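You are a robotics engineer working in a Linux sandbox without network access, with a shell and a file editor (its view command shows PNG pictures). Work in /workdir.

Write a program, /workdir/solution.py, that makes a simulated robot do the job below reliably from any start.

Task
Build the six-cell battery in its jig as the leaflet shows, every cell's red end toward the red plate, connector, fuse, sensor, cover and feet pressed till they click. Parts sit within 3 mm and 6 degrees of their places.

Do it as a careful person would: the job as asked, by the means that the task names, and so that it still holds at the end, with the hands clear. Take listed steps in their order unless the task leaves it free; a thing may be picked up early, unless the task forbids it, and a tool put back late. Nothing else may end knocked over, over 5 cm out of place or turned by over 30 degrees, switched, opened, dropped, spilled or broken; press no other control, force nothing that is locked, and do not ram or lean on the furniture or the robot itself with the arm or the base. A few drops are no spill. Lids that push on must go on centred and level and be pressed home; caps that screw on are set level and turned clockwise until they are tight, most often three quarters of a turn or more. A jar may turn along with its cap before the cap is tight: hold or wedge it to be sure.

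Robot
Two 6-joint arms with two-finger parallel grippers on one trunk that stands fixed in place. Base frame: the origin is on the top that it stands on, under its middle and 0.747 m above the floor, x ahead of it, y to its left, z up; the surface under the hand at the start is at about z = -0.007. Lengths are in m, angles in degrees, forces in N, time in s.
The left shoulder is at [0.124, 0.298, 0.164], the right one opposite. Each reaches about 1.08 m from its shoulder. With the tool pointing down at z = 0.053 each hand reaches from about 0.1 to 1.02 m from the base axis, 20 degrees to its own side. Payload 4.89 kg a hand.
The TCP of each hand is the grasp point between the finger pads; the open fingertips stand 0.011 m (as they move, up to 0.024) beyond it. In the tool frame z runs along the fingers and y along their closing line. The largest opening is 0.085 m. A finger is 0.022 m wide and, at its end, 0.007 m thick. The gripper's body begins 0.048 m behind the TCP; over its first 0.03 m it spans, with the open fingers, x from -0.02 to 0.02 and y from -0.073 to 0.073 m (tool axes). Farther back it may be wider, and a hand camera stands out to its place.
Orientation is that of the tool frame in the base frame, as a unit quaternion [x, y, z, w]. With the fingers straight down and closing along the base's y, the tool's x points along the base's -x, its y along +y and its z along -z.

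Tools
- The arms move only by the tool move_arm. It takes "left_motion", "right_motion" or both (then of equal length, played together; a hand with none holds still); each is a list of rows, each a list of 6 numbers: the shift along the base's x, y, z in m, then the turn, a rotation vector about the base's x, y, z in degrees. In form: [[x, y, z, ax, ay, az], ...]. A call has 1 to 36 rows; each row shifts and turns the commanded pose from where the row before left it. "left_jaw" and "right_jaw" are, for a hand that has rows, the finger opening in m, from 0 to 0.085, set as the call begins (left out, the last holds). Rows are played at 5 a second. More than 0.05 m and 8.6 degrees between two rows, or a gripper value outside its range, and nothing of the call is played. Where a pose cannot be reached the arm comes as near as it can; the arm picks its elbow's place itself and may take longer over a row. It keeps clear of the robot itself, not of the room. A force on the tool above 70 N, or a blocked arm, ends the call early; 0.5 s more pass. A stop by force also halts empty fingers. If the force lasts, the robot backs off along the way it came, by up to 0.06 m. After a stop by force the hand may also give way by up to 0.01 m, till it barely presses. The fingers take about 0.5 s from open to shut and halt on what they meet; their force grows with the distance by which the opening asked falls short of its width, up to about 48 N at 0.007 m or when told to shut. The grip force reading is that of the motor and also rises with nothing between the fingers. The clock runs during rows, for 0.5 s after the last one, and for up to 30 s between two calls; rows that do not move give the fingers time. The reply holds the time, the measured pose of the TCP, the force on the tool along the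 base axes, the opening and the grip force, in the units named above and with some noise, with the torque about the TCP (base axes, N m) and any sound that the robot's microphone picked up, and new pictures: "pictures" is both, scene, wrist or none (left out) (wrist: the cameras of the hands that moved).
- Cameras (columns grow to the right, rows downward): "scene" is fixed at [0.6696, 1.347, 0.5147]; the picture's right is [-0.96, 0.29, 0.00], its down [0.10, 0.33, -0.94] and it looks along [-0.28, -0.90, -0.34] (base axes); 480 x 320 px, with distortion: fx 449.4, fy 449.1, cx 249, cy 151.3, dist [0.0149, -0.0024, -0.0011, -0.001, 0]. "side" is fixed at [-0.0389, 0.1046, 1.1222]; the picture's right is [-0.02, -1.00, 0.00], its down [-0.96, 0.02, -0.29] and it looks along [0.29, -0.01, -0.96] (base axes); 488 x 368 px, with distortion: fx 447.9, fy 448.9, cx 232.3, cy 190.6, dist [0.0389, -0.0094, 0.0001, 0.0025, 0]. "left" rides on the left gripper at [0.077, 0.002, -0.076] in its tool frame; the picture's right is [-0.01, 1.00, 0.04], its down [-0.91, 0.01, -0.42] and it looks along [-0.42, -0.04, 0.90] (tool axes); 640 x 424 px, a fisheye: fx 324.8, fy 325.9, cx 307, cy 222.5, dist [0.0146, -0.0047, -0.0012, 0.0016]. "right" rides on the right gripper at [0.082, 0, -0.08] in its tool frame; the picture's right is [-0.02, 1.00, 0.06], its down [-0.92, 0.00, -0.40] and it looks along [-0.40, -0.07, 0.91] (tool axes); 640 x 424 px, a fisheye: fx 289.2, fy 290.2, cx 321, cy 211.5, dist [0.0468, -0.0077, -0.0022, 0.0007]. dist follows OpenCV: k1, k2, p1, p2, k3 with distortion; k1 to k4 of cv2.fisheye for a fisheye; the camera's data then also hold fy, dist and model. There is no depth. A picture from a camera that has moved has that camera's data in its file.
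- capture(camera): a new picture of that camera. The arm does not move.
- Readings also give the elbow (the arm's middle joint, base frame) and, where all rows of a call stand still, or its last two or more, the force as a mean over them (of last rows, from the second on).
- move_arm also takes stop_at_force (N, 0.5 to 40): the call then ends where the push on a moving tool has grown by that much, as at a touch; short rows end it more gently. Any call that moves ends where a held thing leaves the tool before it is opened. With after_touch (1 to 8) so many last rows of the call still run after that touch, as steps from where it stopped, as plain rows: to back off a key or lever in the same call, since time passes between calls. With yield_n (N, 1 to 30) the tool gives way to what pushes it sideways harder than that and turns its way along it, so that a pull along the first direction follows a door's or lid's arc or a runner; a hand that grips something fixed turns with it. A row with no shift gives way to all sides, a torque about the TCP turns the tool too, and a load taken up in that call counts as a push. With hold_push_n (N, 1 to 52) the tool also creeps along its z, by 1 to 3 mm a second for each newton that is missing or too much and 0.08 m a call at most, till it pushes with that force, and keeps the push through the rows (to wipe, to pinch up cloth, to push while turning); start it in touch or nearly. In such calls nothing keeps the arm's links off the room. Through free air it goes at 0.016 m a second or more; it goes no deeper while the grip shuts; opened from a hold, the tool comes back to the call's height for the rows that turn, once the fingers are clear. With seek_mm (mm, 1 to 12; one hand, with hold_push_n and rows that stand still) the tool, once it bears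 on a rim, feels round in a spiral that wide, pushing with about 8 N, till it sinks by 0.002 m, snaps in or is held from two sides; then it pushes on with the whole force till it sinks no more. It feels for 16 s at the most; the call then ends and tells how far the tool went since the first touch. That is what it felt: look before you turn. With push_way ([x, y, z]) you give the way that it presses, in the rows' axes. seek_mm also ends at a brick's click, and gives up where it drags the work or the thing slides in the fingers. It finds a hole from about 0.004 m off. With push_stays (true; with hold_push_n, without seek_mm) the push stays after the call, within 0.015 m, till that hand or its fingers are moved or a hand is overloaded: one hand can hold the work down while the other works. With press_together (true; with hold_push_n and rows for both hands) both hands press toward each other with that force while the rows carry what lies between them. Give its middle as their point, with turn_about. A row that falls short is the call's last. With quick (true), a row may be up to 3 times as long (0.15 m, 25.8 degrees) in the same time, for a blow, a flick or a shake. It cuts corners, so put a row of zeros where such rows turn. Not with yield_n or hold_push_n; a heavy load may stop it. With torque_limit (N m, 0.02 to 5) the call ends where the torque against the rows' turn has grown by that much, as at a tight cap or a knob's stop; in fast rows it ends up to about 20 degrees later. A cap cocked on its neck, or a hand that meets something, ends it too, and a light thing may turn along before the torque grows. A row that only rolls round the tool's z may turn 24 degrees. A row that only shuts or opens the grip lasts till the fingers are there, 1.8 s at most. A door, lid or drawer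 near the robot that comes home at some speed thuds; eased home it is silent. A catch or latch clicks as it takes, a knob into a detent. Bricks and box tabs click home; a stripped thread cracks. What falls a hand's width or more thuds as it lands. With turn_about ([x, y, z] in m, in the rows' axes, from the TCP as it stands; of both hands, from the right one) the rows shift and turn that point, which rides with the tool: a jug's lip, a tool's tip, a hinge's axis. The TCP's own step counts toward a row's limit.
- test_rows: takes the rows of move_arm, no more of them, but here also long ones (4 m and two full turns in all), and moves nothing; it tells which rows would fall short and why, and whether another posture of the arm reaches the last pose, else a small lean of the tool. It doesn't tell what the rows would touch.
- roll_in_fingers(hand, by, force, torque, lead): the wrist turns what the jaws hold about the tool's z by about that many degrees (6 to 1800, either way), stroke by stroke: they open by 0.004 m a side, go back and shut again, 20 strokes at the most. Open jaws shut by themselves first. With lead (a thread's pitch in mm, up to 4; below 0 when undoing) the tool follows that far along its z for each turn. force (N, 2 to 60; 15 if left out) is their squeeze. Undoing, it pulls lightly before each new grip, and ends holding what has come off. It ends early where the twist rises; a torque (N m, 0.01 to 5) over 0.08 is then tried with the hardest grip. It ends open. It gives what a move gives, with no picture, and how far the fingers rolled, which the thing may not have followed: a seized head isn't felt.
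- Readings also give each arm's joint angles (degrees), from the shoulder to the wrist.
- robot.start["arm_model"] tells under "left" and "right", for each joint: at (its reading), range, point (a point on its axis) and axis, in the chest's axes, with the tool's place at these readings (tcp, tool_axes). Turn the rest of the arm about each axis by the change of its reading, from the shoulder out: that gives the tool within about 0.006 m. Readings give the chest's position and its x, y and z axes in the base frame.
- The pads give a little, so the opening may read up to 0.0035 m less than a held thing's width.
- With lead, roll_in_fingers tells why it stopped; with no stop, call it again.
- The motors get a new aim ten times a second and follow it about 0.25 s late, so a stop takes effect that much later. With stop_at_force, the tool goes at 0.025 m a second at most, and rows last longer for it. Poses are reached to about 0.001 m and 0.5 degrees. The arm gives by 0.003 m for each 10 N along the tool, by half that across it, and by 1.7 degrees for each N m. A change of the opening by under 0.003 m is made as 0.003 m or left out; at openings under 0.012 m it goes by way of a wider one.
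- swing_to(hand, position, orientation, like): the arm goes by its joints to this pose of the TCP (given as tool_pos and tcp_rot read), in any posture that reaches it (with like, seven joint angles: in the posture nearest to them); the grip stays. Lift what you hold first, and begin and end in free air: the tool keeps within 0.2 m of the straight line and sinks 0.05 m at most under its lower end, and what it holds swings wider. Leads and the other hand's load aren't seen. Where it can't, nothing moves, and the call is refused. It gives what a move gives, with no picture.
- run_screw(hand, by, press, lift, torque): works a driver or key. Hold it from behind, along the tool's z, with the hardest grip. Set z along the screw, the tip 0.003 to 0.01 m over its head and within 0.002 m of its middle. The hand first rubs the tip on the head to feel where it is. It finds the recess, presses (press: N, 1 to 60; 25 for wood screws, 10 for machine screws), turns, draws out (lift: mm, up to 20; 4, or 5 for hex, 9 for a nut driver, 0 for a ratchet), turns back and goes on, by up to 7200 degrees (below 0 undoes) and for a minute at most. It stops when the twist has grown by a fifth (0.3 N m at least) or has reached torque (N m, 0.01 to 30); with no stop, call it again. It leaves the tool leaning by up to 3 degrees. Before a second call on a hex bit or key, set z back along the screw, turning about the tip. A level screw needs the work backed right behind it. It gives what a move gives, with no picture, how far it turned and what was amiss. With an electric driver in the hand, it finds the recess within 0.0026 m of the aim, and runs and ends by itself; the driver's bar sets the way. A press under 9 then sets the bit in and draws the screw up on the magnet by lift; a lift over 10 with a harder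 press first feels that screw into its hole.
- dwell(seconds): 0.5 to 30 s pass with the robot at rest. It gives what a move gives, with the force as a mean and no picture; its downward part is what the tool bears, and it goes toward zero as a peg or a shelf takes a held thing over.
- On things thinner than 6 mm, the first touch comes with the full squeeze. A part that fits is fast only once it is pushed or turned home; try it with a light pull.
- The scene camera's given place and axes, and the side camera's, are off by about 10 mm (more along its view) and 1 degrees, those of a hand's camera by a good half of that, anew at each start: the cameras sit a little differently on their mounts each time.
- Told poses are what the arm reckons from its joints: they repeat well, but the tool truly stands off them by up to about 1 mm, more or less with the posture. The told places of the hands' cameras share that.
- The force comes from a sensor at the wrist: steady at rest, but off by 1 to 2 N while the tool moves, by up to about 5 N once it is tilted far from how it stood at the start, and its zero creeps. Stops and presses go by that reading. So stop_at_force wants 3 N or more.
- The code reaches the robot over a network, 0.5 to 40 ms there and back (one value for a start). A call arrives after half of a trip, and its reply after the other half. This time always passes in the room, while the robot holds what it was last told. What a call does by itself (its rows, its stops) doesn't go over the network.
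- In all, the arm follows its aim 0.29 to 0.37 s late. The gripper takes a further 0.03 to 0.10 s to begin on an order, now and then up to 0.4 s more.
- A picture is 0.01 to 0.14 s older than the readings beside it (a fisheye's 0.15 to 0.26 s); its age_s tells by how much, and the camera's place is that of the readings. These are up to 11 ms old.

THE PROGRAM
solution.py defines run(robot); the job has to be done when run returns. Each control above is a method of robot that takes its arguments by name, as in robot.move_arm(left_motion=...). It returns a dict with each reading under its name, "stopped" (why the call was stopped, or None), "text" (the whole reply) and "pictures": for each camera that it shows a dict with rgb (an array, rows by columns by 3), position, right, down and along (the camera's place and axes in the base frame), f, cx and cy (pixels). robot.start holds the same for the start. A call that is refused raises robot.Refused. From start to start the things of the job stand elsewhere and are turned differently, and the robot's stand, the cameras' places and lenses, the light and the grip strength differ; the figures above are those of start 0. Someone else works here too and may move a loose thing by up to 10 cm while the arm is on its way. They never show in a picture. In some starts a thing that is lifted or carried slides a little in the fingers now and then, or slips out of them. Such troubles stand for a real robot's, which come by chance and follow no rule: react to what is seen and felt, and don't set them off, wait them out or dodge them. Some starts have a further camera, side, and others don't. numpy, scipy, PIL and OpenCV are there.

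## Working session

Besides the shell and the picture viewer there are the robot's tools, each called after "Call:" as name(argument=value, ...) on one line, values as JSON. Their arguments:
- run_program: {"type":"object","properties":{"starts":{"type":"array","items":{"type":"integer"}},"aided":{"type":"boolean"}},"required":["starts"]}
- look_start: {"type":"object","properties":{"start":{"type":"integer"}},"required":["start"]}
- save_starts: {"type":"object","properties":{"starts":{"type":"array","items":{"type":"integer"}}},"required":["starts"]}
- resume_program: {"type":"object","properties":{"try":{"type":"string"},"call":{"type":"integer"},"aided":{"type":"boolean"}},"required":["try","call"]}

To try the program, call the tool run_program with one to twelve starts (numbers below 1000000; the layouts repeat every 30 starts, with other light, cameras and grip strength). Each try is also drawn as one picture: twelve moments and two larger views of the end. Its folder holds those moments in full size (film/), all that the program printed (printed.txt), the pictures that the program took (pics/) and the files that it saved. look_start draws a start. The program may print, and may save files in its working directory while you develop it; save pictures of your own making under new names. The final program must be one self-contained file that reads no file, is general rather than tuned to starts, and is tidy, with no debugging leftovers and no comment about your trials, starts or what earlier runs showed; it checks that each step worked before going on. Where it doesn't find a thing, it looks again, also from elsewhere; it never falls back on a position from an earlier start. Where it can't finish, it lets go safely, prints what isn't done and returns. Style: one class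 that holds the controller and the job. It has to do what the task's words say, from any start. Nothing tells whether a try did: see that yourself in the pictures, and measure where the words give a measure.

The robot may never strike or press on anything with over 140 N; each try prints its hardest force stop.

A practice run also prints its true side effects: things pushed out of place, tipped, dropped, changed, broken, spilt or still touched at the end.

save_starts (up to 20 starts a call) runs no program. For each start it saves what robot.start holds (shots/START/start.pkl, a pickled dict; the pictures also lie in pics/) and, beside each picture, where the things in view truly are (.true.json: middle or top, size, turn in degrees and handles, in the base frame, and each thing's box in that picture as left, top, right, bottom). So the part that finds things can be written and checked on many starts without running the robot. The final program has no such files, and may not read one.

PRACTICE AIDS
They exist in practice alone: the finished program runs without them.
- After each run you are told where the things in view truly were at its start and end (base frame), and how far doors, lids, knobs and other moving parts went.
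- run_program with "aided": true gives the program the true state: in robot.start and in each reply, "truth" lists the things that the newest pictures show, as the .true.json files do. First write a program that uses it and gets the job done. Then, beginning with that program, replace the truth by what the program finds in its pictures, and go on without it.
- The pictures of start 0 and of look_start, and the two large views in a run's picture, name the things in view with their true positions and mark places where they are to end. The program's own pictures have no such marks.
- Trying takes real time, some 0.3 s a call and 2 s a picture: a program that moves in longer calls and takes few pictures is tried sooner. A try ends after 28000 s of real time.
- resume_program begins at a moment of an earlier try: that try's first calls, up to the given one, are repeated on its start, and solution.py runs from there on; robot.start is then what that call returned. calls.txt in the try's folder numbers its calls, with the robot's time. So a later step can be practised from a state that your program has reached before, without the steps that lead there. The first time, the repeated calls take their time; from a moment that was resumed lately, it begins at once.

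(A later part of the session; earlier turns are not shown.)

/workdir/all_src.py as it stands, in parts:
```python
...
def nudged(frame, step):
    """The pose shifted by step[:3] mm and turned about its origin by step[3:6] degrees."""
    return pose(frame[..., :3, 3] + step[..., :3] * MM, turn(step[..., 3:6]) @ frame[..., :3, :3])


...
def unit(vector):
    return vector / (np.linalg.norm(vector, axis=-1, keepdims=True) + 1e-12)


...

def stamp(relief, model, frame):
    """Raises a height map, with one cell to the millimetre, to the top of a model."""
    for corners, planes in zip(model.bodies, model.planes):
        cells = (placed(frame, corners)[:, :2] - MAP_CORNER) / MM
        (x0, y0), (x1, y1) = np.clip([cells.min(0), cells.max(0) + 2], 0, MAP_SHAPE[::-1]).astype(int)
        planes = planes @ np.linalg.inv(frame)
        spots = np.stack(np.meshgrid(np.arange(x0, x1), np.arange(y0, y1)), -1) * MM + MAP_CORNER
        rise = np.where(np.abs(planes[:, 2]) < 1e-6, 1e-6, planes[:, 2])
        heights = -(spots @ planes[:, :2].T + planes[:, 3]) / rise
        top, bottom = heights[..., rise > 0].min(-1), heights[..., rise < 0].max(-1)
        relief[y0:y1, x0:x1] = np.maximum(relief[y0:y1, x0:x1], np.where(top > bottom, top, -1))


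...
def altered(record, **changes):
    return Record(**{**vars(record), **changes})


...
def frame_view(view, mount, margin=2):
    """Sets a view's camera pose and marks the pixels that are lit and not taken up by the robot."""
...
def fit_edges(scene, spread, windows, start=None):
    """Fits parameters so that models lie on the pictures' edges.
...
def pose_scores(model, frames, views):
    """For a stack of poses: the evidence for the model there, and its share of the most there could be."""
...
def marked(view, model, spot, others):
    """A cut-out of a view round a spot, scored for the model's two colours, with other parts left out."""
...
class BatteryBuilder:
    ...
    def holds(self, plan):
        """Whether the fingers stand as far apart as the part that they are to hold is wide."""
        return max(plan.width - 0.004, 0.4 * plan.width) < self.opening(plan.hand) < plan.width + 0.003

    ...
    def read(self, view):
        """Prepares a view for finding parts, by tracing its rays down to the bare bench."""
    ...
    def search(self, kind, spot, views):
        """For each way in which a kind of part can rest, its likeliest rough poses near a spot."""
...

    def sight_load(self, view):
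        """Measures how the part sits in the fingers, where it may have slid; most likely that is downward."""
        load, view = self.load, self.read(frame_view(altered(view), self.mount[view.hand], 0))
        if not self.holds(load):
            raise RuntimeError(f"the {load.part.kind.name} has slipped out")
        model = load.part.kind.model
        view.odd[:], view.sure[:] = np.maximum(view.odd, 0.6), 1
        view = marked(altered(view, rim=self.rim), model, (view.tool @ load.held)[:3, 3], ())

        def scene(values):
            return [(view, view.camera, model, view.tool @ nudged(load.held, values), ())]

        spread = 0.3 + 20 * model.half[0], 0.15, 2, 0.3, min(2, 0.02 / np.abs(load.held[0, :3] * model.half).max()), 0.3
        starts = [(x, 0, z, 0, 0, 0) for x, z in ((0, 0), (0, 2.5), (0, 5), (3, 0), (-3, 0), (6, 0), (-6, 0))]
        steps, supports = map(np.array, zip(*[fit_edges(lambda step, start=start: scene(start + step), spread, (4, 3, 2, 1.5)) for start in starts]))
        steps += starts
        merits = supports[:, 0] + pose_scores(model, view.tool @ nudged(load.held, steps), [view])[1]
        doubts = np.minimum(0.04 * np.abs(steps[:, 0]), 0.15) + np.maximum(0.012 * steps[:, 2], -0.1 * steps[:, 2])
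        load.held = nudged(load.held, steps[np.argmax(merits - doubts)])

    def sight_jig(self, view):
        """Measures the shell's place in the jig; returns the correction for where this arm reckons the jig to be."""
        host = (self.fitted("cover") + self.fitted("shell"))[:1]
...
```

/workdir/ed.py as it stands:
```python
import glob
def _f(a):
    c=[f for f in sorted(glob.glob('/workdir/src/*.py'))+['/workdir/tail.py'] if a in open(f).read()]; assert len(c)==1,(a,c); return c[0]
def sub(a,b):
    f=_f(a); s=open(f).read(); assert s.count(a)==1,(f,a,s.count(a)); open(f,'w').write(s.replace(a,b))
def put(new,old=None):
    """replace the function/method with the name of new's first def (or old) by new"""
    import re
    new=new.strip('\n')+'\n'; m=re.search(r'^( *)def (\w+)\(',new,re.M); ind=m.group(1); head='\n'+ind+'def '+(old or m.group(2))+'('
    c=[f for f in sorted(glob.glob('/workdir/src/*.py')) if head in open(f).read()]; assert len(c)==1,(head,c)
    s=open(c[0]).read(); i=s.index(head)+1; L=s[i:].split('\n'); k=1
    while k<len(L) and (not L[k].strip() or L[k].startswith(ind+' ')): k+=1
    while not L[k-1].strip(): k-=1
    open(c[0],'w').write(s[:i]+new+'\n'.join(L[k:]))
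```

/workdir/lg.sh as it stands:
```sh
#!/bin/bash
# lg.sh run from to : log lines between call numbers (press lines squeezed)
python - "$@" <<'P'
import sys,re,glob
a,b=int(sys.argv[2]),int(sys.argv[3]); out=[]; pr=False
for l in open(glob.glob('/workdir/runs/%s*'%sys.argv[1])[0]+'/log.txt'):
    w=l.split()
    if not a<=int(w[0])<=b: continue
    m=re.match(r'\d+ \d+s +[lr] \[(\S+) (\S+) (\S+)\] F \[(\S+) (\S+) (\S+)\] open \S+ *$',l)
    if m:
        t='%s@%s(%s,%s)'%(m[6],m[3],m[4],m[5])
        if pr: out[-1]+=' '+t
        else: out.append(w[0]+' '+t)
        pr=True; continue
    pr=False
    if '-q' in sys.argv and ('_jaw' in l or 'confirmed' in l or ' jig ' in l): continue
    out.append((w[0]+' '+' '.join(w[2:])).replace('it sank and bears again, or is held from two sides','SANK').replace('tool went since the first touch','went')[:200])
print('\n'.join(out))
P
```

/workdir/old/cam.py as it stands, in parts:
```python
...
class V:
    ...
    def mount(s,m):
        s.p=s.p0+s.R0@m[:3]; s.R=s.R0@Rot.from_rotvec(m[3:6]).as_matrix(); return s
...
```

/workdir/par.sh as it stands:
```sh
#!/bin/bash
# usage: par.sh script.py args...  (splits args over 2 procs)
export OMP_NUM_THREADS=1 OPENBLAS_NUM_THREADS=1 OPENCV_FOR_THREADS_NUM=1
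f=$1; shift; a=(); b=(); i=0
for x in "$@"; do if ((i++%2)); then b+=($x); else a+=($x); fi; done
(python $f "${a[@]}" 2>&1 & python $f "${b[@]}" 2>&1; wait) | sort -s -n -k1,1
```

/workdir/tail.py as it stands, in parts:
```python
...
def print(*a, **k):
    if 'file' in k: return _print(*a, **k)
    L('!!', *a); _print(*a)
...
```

```bash
cd /workdir && python - <<'P'
from ed import *
put('''
    def sight_load(self, view):
        """Measures how the part sits in the fingers, where it may have slid; most likely that is downward."""
        load, view = self.load, self.read(frame_view(altered(view), self.mount[view.hand], 0))
        if not self.holds(load):
            raise RuntimeError(f"the {load.part.kind.name} has slipped out")
        model = load.part.kind.model
        ends = with_edges(model, np.abs(unit(model.spans) @ load.held[0, :3]) < 0.8)
        view.odd[:], view.sure[:] = np.maximum(view.odd, 0.6), 1
        view = marked(altered(view, rim=self.rim), model, (view.tool @ load.held)[:3, 3], ())
        spread = 1, 0.15, 2, 0.3, min(2, 0.02 / np.abs(load.held[0, :3] * model.half).max()), 0.3

        def fit(shape, start, windows):
            step, support = fit_edges(lambda step: [(view, view.camera, shape, view.tool @ nudged(load.held, start + step), ())], spread, windows)
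            return start + step, support[0]

        slides = (0, 0), (0, 2.5), (0, 5), (3, 0), (-3, 0), (5.5, 0), (-5.5, 0), (8, 0), (-8, 0)
        steps, supports = map(np.array, zip(*[fit(model, (x, 0, z, 0, 0, 0), (4, 3, 2, 1.5)) for x, z in slides]))
        merits = supports + [fit(ends, step, ())[1] for step in steps] + pose_scores(ends, view.tool @ nudged(load.held, steps), [view])[1]
        doubts = np.minimum(0.06 * np.abs(steps[:, 0]), 0.2) + np.maximum(0.02 * steps[:, 2], -0.12 * steps[:, 2])
        load.held = nudged(load.held, steps[np.argmax(merits - doubts)])
''')
sub('''def stamp(relief, model, frame):''','''def with_edges(model, keep):
    return altered(model, **{name: vars(model)[name][keep] for name in ("middles", "spans", "firsts", "seconds", "smooth")})


def stamp(relief, model, frame):''')
P
./par.sh t_load.py 0 1 | cut -c1-240
```

```text
015_start34 574 set_down connector x err [-7.9 -7.8  4.7 -4.6] z [ 0.1 -2.8] rot [0. 0.] tilt 6
015_start36 316 insert board x err [ 0.2 -5.3 -2.5 -4.2] z [ 1.4 -4.7] rot [0. 0.] tilt 2
015_start36 326 insert board x err [-0.  -7.9  2.2  1.3] z [ 3.5 -4.6] rot [0. 0.] tilt 5
015_start36 495 insert connector x err [-0.1  2.5  0.1  0.6] z [ 1.6 -3.1] rot [1. 0.] tilt 10
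015_start48 435 set_down connector x err [-0.1  2.2 -0.6  0.3] z [-0.7 -3.4] rot [1. 2.] tilt 0
015_start48 497 set_down fuse x err [-2.5 -0.6 -2.5 -1.9] z [ 1.8 -0.2] rot [-0. -0.] tilt 0
015_start51 144 insert link plate x err [0.3 2.8 4.8 3.5] z [ 7.5 -2.4] rot [ 0. -0.] tilt 1
999 109s shell [0 0 0 0]/5 minus [0 0 0 2]/5 link  [0 0 0 2]/16 plus  [0 0 1 1]/4 board [0 2 2 1]/6 conne [1 3 5 4]/17 fuse [1 0 1 1]/19 senso [0 0 0 1]/5 cell [0 0 0 0]/7
999 122s shell [0 0 0 0]/7 minus [0 0 0 1]/7 link  [0 1 1 4]/11 plus  [0 0 0 0]/5 board [0 0 1 3]/5 conne [0 0 1 1]/10 fuse [0 0 1 1]/16 senso [0 0 1 3]/8 cell [0 0 0 0]/18 cover [0 0 0 0]/3
```

```bash
cd /workdir && ./lg.sh 015_start35 235 580 -q | cut -c1-170 | grep -v "examined\| load "
```

```text
238 plan right seat 0 w 3/15 tilt 0>0 tip [-8 0 1] [370.9 97.8 17.5]
246 lower None err [0.2 0.3 0.2]
258 lower 7.5 err [0.3 0.1 7.5]
259 r push_n 8 eek_mm 2.5 [372.8 106.9 43.3] F [0 0 1] open 3.2/18 SANK {'the right went': [-0.0001, -0.0012, -0.0078]}
268 lower -0.7 err [0.2 0.1 -0.7]
270 == connector [404.2 -162 5.9] wall 563
274 plan left seat None w 28/40 tilt 53>37 tip [-0 6.9 2.5] [457 -5 6.5]
282 lower -2.8 err [0.1 -0.2 -2.8]
291 lower 0.1 err [0.3 -0.5 0.1]
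294 == connector [457 -5 6.5] wall 590
298 plan left seat 0 w 8/20 tilt 0>0 tip [0 0 2.5] [361.3 37.1 19]
304 lower None err [-0.1 0.2 0.2]
316 lower 5.6 err [0.6 -0 5.6]
317 l push_n 22 eek_mm 2.5 [362.2 37.4 49.9] F [0 -0 1] open 7.9/23 SANK {'the left went': [0.0006, 0.001, -0.0017]}
326 lower 3.6 err [0.3 0.1 3.6]
330 12@57(-1,-0) 16@55.3(-1,2)
334 l [361.8 36.8 53.4] F [-2 3 21] open 0.0/13 {'heard': 'snap'}
336 == fuse [279.5 -226.4 5.9] wall 636
344 plan left seat None w 16/28 tilt 0>0 tip [0 -2.1 -0] [478.6 131.8 -0.1]
350 lower None err [0.6 0.5 0.4]
357 lower 0.1 err [0.1 0.4 0.1]
360 == fuse [478.6 131.8 -0.1] wall 664
364 plan left seat None w 16/28 tilt 45>45 tip [-0 5.9 0.3] [478.6 131.8 4.7]
370 lower None err [-0.1 -0.3 0.1]
377 lower 0.5 err [-0.2 -0.4 0.5]
380 == fuse [478.6 131.8 4.7] wall 690
384 plan left seat 0 w 8/20 tilt 0>0 tip [4 0 -0.3] [356 7.7 17.2]
390 lower None err [-0.1 -0.2 -0.4]
402 lower 6.4 err [0.5 -0.3 6.4]
403 l push_n 22 eek_mm 2.5 [356 4.6 48.5] F [-1 0 4] open 7.9/23 SANK {'the left went': [-0.0002, 0.0017, -0.0004]}
412 lower 6.4 err [-0.1 0.3 6.4]
413 l push_n 22 eek_mm 2.5 [355.7 4.5 48.3] F [-1 0 3] open 7.9/23 SANK {'the left went': [-0.0003, 0.0021, -0.0005]}
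422 lower 6.2 err [0.5 -0.3 6.2]
423 l push_n 22 eek_mm 2.5 [356.5 4.8 48.2] F [-1 -1 3] open 7.9/23 SANK {'the left went': [0.0012, 0.0017, -0.0007]}
425 !! fuse: the fuse didn't go into its seat
431 lower 0.4 err [-0.5 0.2 0.4]
434 == fuse [478.5 130.5 4.7] wall 782
442 plan right seat 0 w 8/20 tilt 0>0 tip [4 0 -0.3] [355.6 7.7 17.2]
448 lower None err [0.2 -0.2 -0.3]
460 lower 6.1 err [0.4 0.1 6.1]
461 r push_n 22 eek_mm 2.5 [357.1 4.4 49] F [-0 0 3] open 7.9/23 SANK {'the right went': [0.0014, -0.0015, -0.0003]}
470 lower 6.1 err [0.4 0.5 6.1]
471 r push_n 22 eek_mm 2.5 [354.8 6.5 48.4] F [3 -6 8] open 7.9/23 {'the right went': [-0.0006, 0.0012, -0.0009]}
480 lower 8.2 err [-0.6 1.7 8.2]
484 11@57.3(0,-2) 17@56.6(0,-2) 20@55.4(0,-3) 27@54.8(-2,-4) 30@54.5(-2,-5) 34@53.8(-0,-7) 37@53.7(-2,-5)
498 r [355.9 9.3 49.5] F [-4 -5 33] open 0.0/14 {'heard': 'snap'}
500 == sensor [514.4 -390.7 -0.1] wall 900
508 stock senso [552 -351] 0.77 MISSING []
508 !! sensor: the sensor wasn't where it had been seen
511 == sensor [552.3 -351.1 -0.1] wall 915
515 plan right seat None w 12/24 tilt 45>45 tip [-0 5.4 -0.2] [470.5 143.1 4.7]
521 lower -2.2 err [-0.1 0.4 -2.2]
530 lower 0.7 err [0.1 0.4 0.7]
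533 == sensor [470.5 143.1 4.7] wall 944
537 plan right seat 0 w 8/20 tilt 0>0 tip [0 0 -0.3] [352.9 -14.2 17.2]
543 lower None err [0 0.5 0.1]
555 lower None err [-0.1 -0 -0.1]
564 lower 1.0 err [0.3 0.6 1]
566 r [352.3 -13.5 50.6] F [1 0 5] open 0.0/13 {'heard': 'snap'}
568 == cell [214.6 -285.6 11.1] wall 978
568 plan right seat 0 w 65/77 tilt 15>0 tip [0 -0.3 1.1] [358.3 127.9 17.8]
574 lower None err [0.5 0.1 -0]
```

```bash
cd /workdir && ./lg.sh 015_start34 521 575 -q | cut -c1-170 | grep -v "examined"; echo; ./lg.sh 015_start36 405 700 -q | cut -c1-170 | grep -v "examined\| load "
```

```text
523 plan right seat 0 w 8/20 tilt 15>15 tip [-0.7 0 5] [365.8 -172.4 21.9]
533 lower None err [0.1 0.3 -0.1]
541 load [-0.1 -0 -0 -0 0.2 0] sup 0.69 est-true [0.7 1 0.2] yaw -180 tilt 1
545 lower 7.1 err [0.5 0.5 7.1]
546 r push_n 22 eek_mm 2.5 [364.4 -175.6 56] F [-0 0 0] open 8.4/80 SANK {'the right went': [-0.0019, 0.0014, -0.0016]}
551 load [0.1 0 -0.1 0 0.5 0] sup 0.82 est-true [0.1 1 0.8] yaw 180 tilt 1
555 lower 5.9 err [0.2 0.1 5.9]
556 r push_n 22 eek_mm 2.5 [364.7 -174.6 55.7] F [-0 0 0] open 8.4/80 SANK {'the right went': [-0.0017, 0.003, -0.0005]}
561 load [-0.3 0 -0 0 -0.8 0] sup 0.86 est-true [0.8 0.4 -0.1] yaw -180 tilt 1
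565 lower 5.4 err [0.4 -0.1 5.4]
566 r push_n 22 eek_mm 2.5 [365.5 -176.2 55.2] F [-1 1 1] open 8.4/80 SANK {'the right went': [-0.0012, 0.0004, -0.0002]}
568 !! connector: the connector didn't go into its seat
574 r [562.1 46.8 90.7] F [0 -0 -0] open 8.8/80 {'heard': 'thud'}
574 load [0.6 -0 0 0 1.1 -0] sup 0.49 est-true [0.1 -0.4 0.6] yaw 179 tilt 6

412 lower 5.3 err [0.8 -0.6 5.3]
413 l push_n 22 eek_mm 2.5 [344.3 39.1 58.6] F [-3 0 9] open 7.5/40 {'the left went': [0.0003, 0.0015, -0.0002]}
422 lower 9.1 err [0.4 -0.1 9.1]
426 16@65.2(-3,-0) 21@65.1(-2,1) 26@64.9(-3,2) 32@64.9(-4,3) 37@64.8(-5,4) 40@64.7(-6,5) 45@64.7(-7,6) 50@64.6(-8,7) 56@64.5(-10,8) 58@64.5(-10,8) 64@64.4(-11,9)
454 stock conne [345 46] 0.66 MISSING []
454 !! connector: the connector isn't home in its seat
457 == connector [345.7 47 33.4] wall 827
461 plan left seat 0 w 8/20 tilt 0>0 tip [0 0 3.4] [344.6 46.2 22.1]
467 lower None err [-0 -0 0.1]
479 lower 6.7 err [0.4 0 6.7]
480 l push_n 22 eek_mm 2.5 [346.7 43.1 56.6] F [1 11 9] open 8.1/39 {'the left went': [0.0011, -0.002, -0.0003]}
489 lower 7.7 err [0.9 -0.1 7.7]
490 l push_n 22 eek_mm 2.5 [345.7 44 57.1] F [-4 -4 8] open 8.1/39 {'the left went': [0.0004, 0.0004, 0.0001]}
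499 lower 7.7 err [0.4 -0.5 7.7]
500 l push_n 22 eek_mm 2.5 [346.2 41.6 55.2] F [-1 0 2] open 8.1/39 SANK {'the left went': [0.0011, -0.0018, -0.0016]}
502 !! connector: the connector didn't go into its seat
508 lower 2.2 err [0 0.4 2.2]
511 == connector [344.4 42.2 29.6] wall 952
515 plan left seat 0 w 8/20 tilt 10>0 tip [0 0 3.4] [344.9 46.5 22.1]
521 lower None err [-0.2 -0 0.4]
533 lower 6.7 err [-0.4 -0.9 6.7]
534 l push_n 22 eek_mm 2.5 [346.5 44.5 50.1] F [-1 -1 1] open 8.1/39 SANK {'the left went': [0.0014, -0.0009, -0.0058], 'heard': 'snap'}
543 lower 1.3 err [-0.1 -0.1 1.3]
545 8@56.8(-3,1) 13@56.6(-4,2)
549 == fuse [255.8 -290.3 15.4] wall 1000
554 test left hand would fall short: row 17, 18, 19 (row 17: the arm would meet the other arm; short by 0.001 m and 5.0 degrees; no clear posture reaches the last pose fr
558 plan left seat None w 16/28 tilt 45>45 tip [-0 5.8 0.2] [459.1 147.1 7.9]
566 lower None err [-0.3 -0.2 0.5]
573 lower -0.1 err [-0 0.5 -0.1]
576 == fuse [459.1 147.1 7.9] wall 1031
580 plan left seat 0 w 8/20 tilt 0>0 tip [4 0 -0.4] [339 17.6 20.3]
586 lower None err [-0.1 0.4 0.3]
598 lower 7.5 err [-0 -0.2 7.5]
599 l push_n 22 eek_mm 2.5 [340.2 12.1 49.5] F [-1 0 2] open 7.5/39 SANK {'the left went': [0.0009, -0.0013, -0.0031]}
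608 lower 5.4 err [0.2 -0.1 5.4]
612 15@57.9(-1,3) 20@57.7(-2,4) 28@57.3(-3,5) 33@57.1(-5,6) 36@57(-6,7) 41@56.9(-6,8) 46@56.6(-5,9) 48@56.5(-5,10) 53@56.4(-6,11) 59@56.3(-8,12) 62@56.2(-8,13)
640 stock fuse [340 15] 0.51 MISSING []
640 !! fuse: the fuse isn't home in its seat
643 == fuse [340.2 15.6 27.9] wall 1107
653 lower 5.4 err [-0.2 0.3 5.4]
657 15@57.7(-4,3) 21@57.5(-5,4) 26@57.3(-6,5) 31@57.2(-7,6) 33@57(-5,7) 38@56.9(-6,8) 44@56.7(-8,9) 46@56.6(-8,9) 51@56.5(-9,10) 57@56.7(-10,12) 59@56.6(-11,12) 64@56.6(-
685 stock fuse [340 15] 0.50 MISSING []
685 !! fuse: the fuse isn't home in its seat
688 == fuse [340.3 15.6 27.9] wall 1155
692 plan left seat None w 8/20 tilt 46>45 tip [-3.3 0 0.5] [459.1 147.1 7.9]
700 lower None err [-0 -0 -0.2]
```

```bash
cd /workdir && ./lg.sh 015_start35 760 910 -q | cut -c1-150 | grep -v "examined\| load \|FINAL"; python - <<'P'
import re,glob
T={}
for f in sorted(glob.glob('/workdir/runs/01[35]_*/log.txt')):
    name=None; st=0
    for l in open(f):
        m=re.search(r'== ([a-z ]+) \[',l)
        if m: name=m[1]; st=0
        if ' load ' in l and st==0: st=1
        if ' jig ' in l and st==1: st=2
        m=re.search(r'lower (\S+)',l)
        if m and st==2: T.setdefault(name[:5],[]).append(m[1].replace('None','-')); st=3
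for k,v in T.items(): print(k,' '.join(v))
P
```

```text
768 lower 2.3 err [0.3 0 2.3]
769 l push_n 22 eek_mm 2.5 [343.4 58.7 41.7] F [-0 0 1] open 58.0/22 SANK {'the left went': [0.0006, 0.0007, -0.001], 'heard': 'snap'}
778 lower 0.8 err [-0.1 -0 0.8]
780 == foot [475.7 63.8 3.6] wall 1180
784 plan left seat 0 w 14/26 tilt 0>0 tip [0 0 1.3] [378.3 146.5 30]
790 lower None err [0.3 -0.4 -0]
802 lower 8.0 err [0.3 -0.6 8]
803 l push_n 22 eek_mm 2.5 [379.6 147.1 56.3] F [-1 -0 3] open 13.7/18 SANK {'the left went': [0.0002, 0.0021, -0.0071], 'heard': 'snap'}
812 lower 1.6 err [0.3 -0.3 1.6]
814 8@62.7(-2,1) 17@62.3(-5,2)
818 == foot [217 -436.7 3.6] wall 1226
824 plan left seat 1 w 14/26 tilt 0>0 tip [-4 0 1.3] [349.3 -37.2 30]
829 test left hand would fall short: row 2, 3, 4, 5, 6, 7, 8, 9, 10, 11, 12, 13, 14, 15, 16, 17, 18, 19, 20, 21, 22, 23, 24, 28, 29, 30, 31, 32, 33, 3
829 !! foot: the left arm can't go that way
832 == foot [216.5 -436.7 3.6] wall 1242
835 test left hand would fall short: row 24 (row 24: the arm would meet the robot's body; short by 0.016 m and 1.0 degrees; no clear posture reaches t
841 plan left seat 1 w 14/26 tilt 0>0 tip [-1.4 1.4 1.3] [349.3 -37.2 30]
846 test left hand would fall short: row 27 (row 27: the arm would meet the other arm; short by 0.006 m and 1.0 degrees; no clear posture reaches the 
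846 !! foot: the left arm can't go that way
849 == foot [217.1 -436.6 3.6] wall 1256
854 test left hand would fall short: row 9 (row 9: the arm would meet the robot's body; short by 0.003 m and 7.0 degrees; no clear posture reaches the
858 plan left seat 1 w 14/26 tilt 15>15 tip [-1.6 0 1.6] [349.3 -37.2 30]
868 lower None err [1 0 0.3]
880 lower None err [0.9 0.1 0.5]
889 lower 1.8 err [0.8 -0.1 1.8]
891 8@64(-1,1) 15@63.8(-3,0) 20@63.5(-4,1)
897 l [350.3 -37 62.5] F [-6 3 26] open 0.0/14 {'heard': 'snap'}
904 !! The battery is built.
904 done wall 1309 cpu 116
shell - - 1.6 - 0.9 - 1.0 1.3 0.8 - 1.1
minus - 8.5 2.0 - - - - - - - -
link  - - - - - - - - - - - - - - - 7.0 - 5.9 7.0 -
plus  - - - - - 8.8 - - 4.0
board 2.8 5.2 7.4 8.1 - 7.5 9.6 - 6.1
conne 3.7 7.1 5.0 5.8 7.1 - 5.6 5.3 6.7 6.7 4.5 5.1
fuse 6.6 7.5 6.4 6.1 7.5 7.4 7.2 7.6 6.8 2.7 -
senso - - - - -
cell - - - - - - - - - - - - - - - - - - - - - - 7.2 6.7 -
cover 3.3 3.0 2.3
foot 6.2 - - - 8.0 -
```

```bash
cd /workdir && grep -h " test " runs/015_*/log.txt | sed -E 's/.*\(row [0-9]+: ([^;]*);.*degrees;? ?(.{0,60}).*/\1 | \2/' | sed -E 's/[0-9.-]+/N/g' | cut -c1-100 | sort | uniq -c | sort -rn | head -12; grep -h " test " runs/015_*/log.txt | awk 'length<250' | head -3; ./lg.sh 015_start44 66 200 -q | grep -v "examined\| load \|lower" | cut -c1-120 | head -24
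```

```text
     10 the arm would meet the robot's body | about the base axes)
      7 the arm would meet the other arm | about the base axes)
      1 the arm would meet the robot's body | another posture of the arm reaches the last pose)
      1 the arm would meet the other arm | no clear posture reaches the last pose fr
339 534s  test left hand would fall short: row 3 (row 3: the arm would meet the robot's body; short by 0.02 m and 4.0 degrees; another posture of the arm reaches the last pose)
68 plan right seat 0 w 63/75 tilt 15>15 tip [-1.2 0 -4.6] [275.9 183.1 19.5]
73 test right hand would fall short: row 1 (row 1: the arm would meet the other arm; short by 0.012 m and 0.0 degrees; n
73 !! shell: the right arm can't go that way
76 == shell [253.2 491.3 15.5] wall 379
80 plan right seat 0 w 63/75 tilt 0>0 tip [45 0 -5.4] [275.9 183.1 19.5]
89 !! shell: there is no free way for the right arm
94 test right hand would fall short: row 2 (row 2: the arm would meet the robot's body; short by 0.016 m and 0.0 degrees
115 stock shell [252 490] 0.63 MISSING []
115 == shell [253 490.5 15.5] wall 456
119 plan right seat 0 w 63/75 tilt 0>0 tip [45 0 -5.4] [275.9 183.1 19.5]
119 !! shell: there is no free way for the right arm
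122 == shell [253 490.5 15.5] wall 468
126 plan right seat 0 w 63/75 tilt 0>0 tip [45 -0 -5.4] [275.9 183.1 19.5]
126 !! shell: there is no free way for the right arm
129 == shell [252.7 490.8 15.5] wall 477
133 plan right seat 0 w 63/75 tilt 15>15 tip [-1.6 0 -6] [275.9 183.1 19.5]
140 test right hand would fall short: row 1 (row 1: the arm would meet the other arm; short by 0.013 m and 0.0 degrees; 
140 !! shell: the right arm can't go that way
143 == shell [253.3 490.8 15.5] wall 492
149 plan right seat 0 w 63/75 tilt 15>15 tip [-1.6 0 -6] [275.9 183.1 19.5]
154 test right hand would fall short: row 1 (row 1: the arm would meet the other arm; short by 0.013 m and 0.0 degrees; 
154 !! shell: the right arm can't go that way
157 == shell [253.2 490.9 15.5] wall 505
165 plan left seat 0 w 63/75 tilt 30>30 tip [50.5 0 -2.6] [275.9 183.1 19.5]
```

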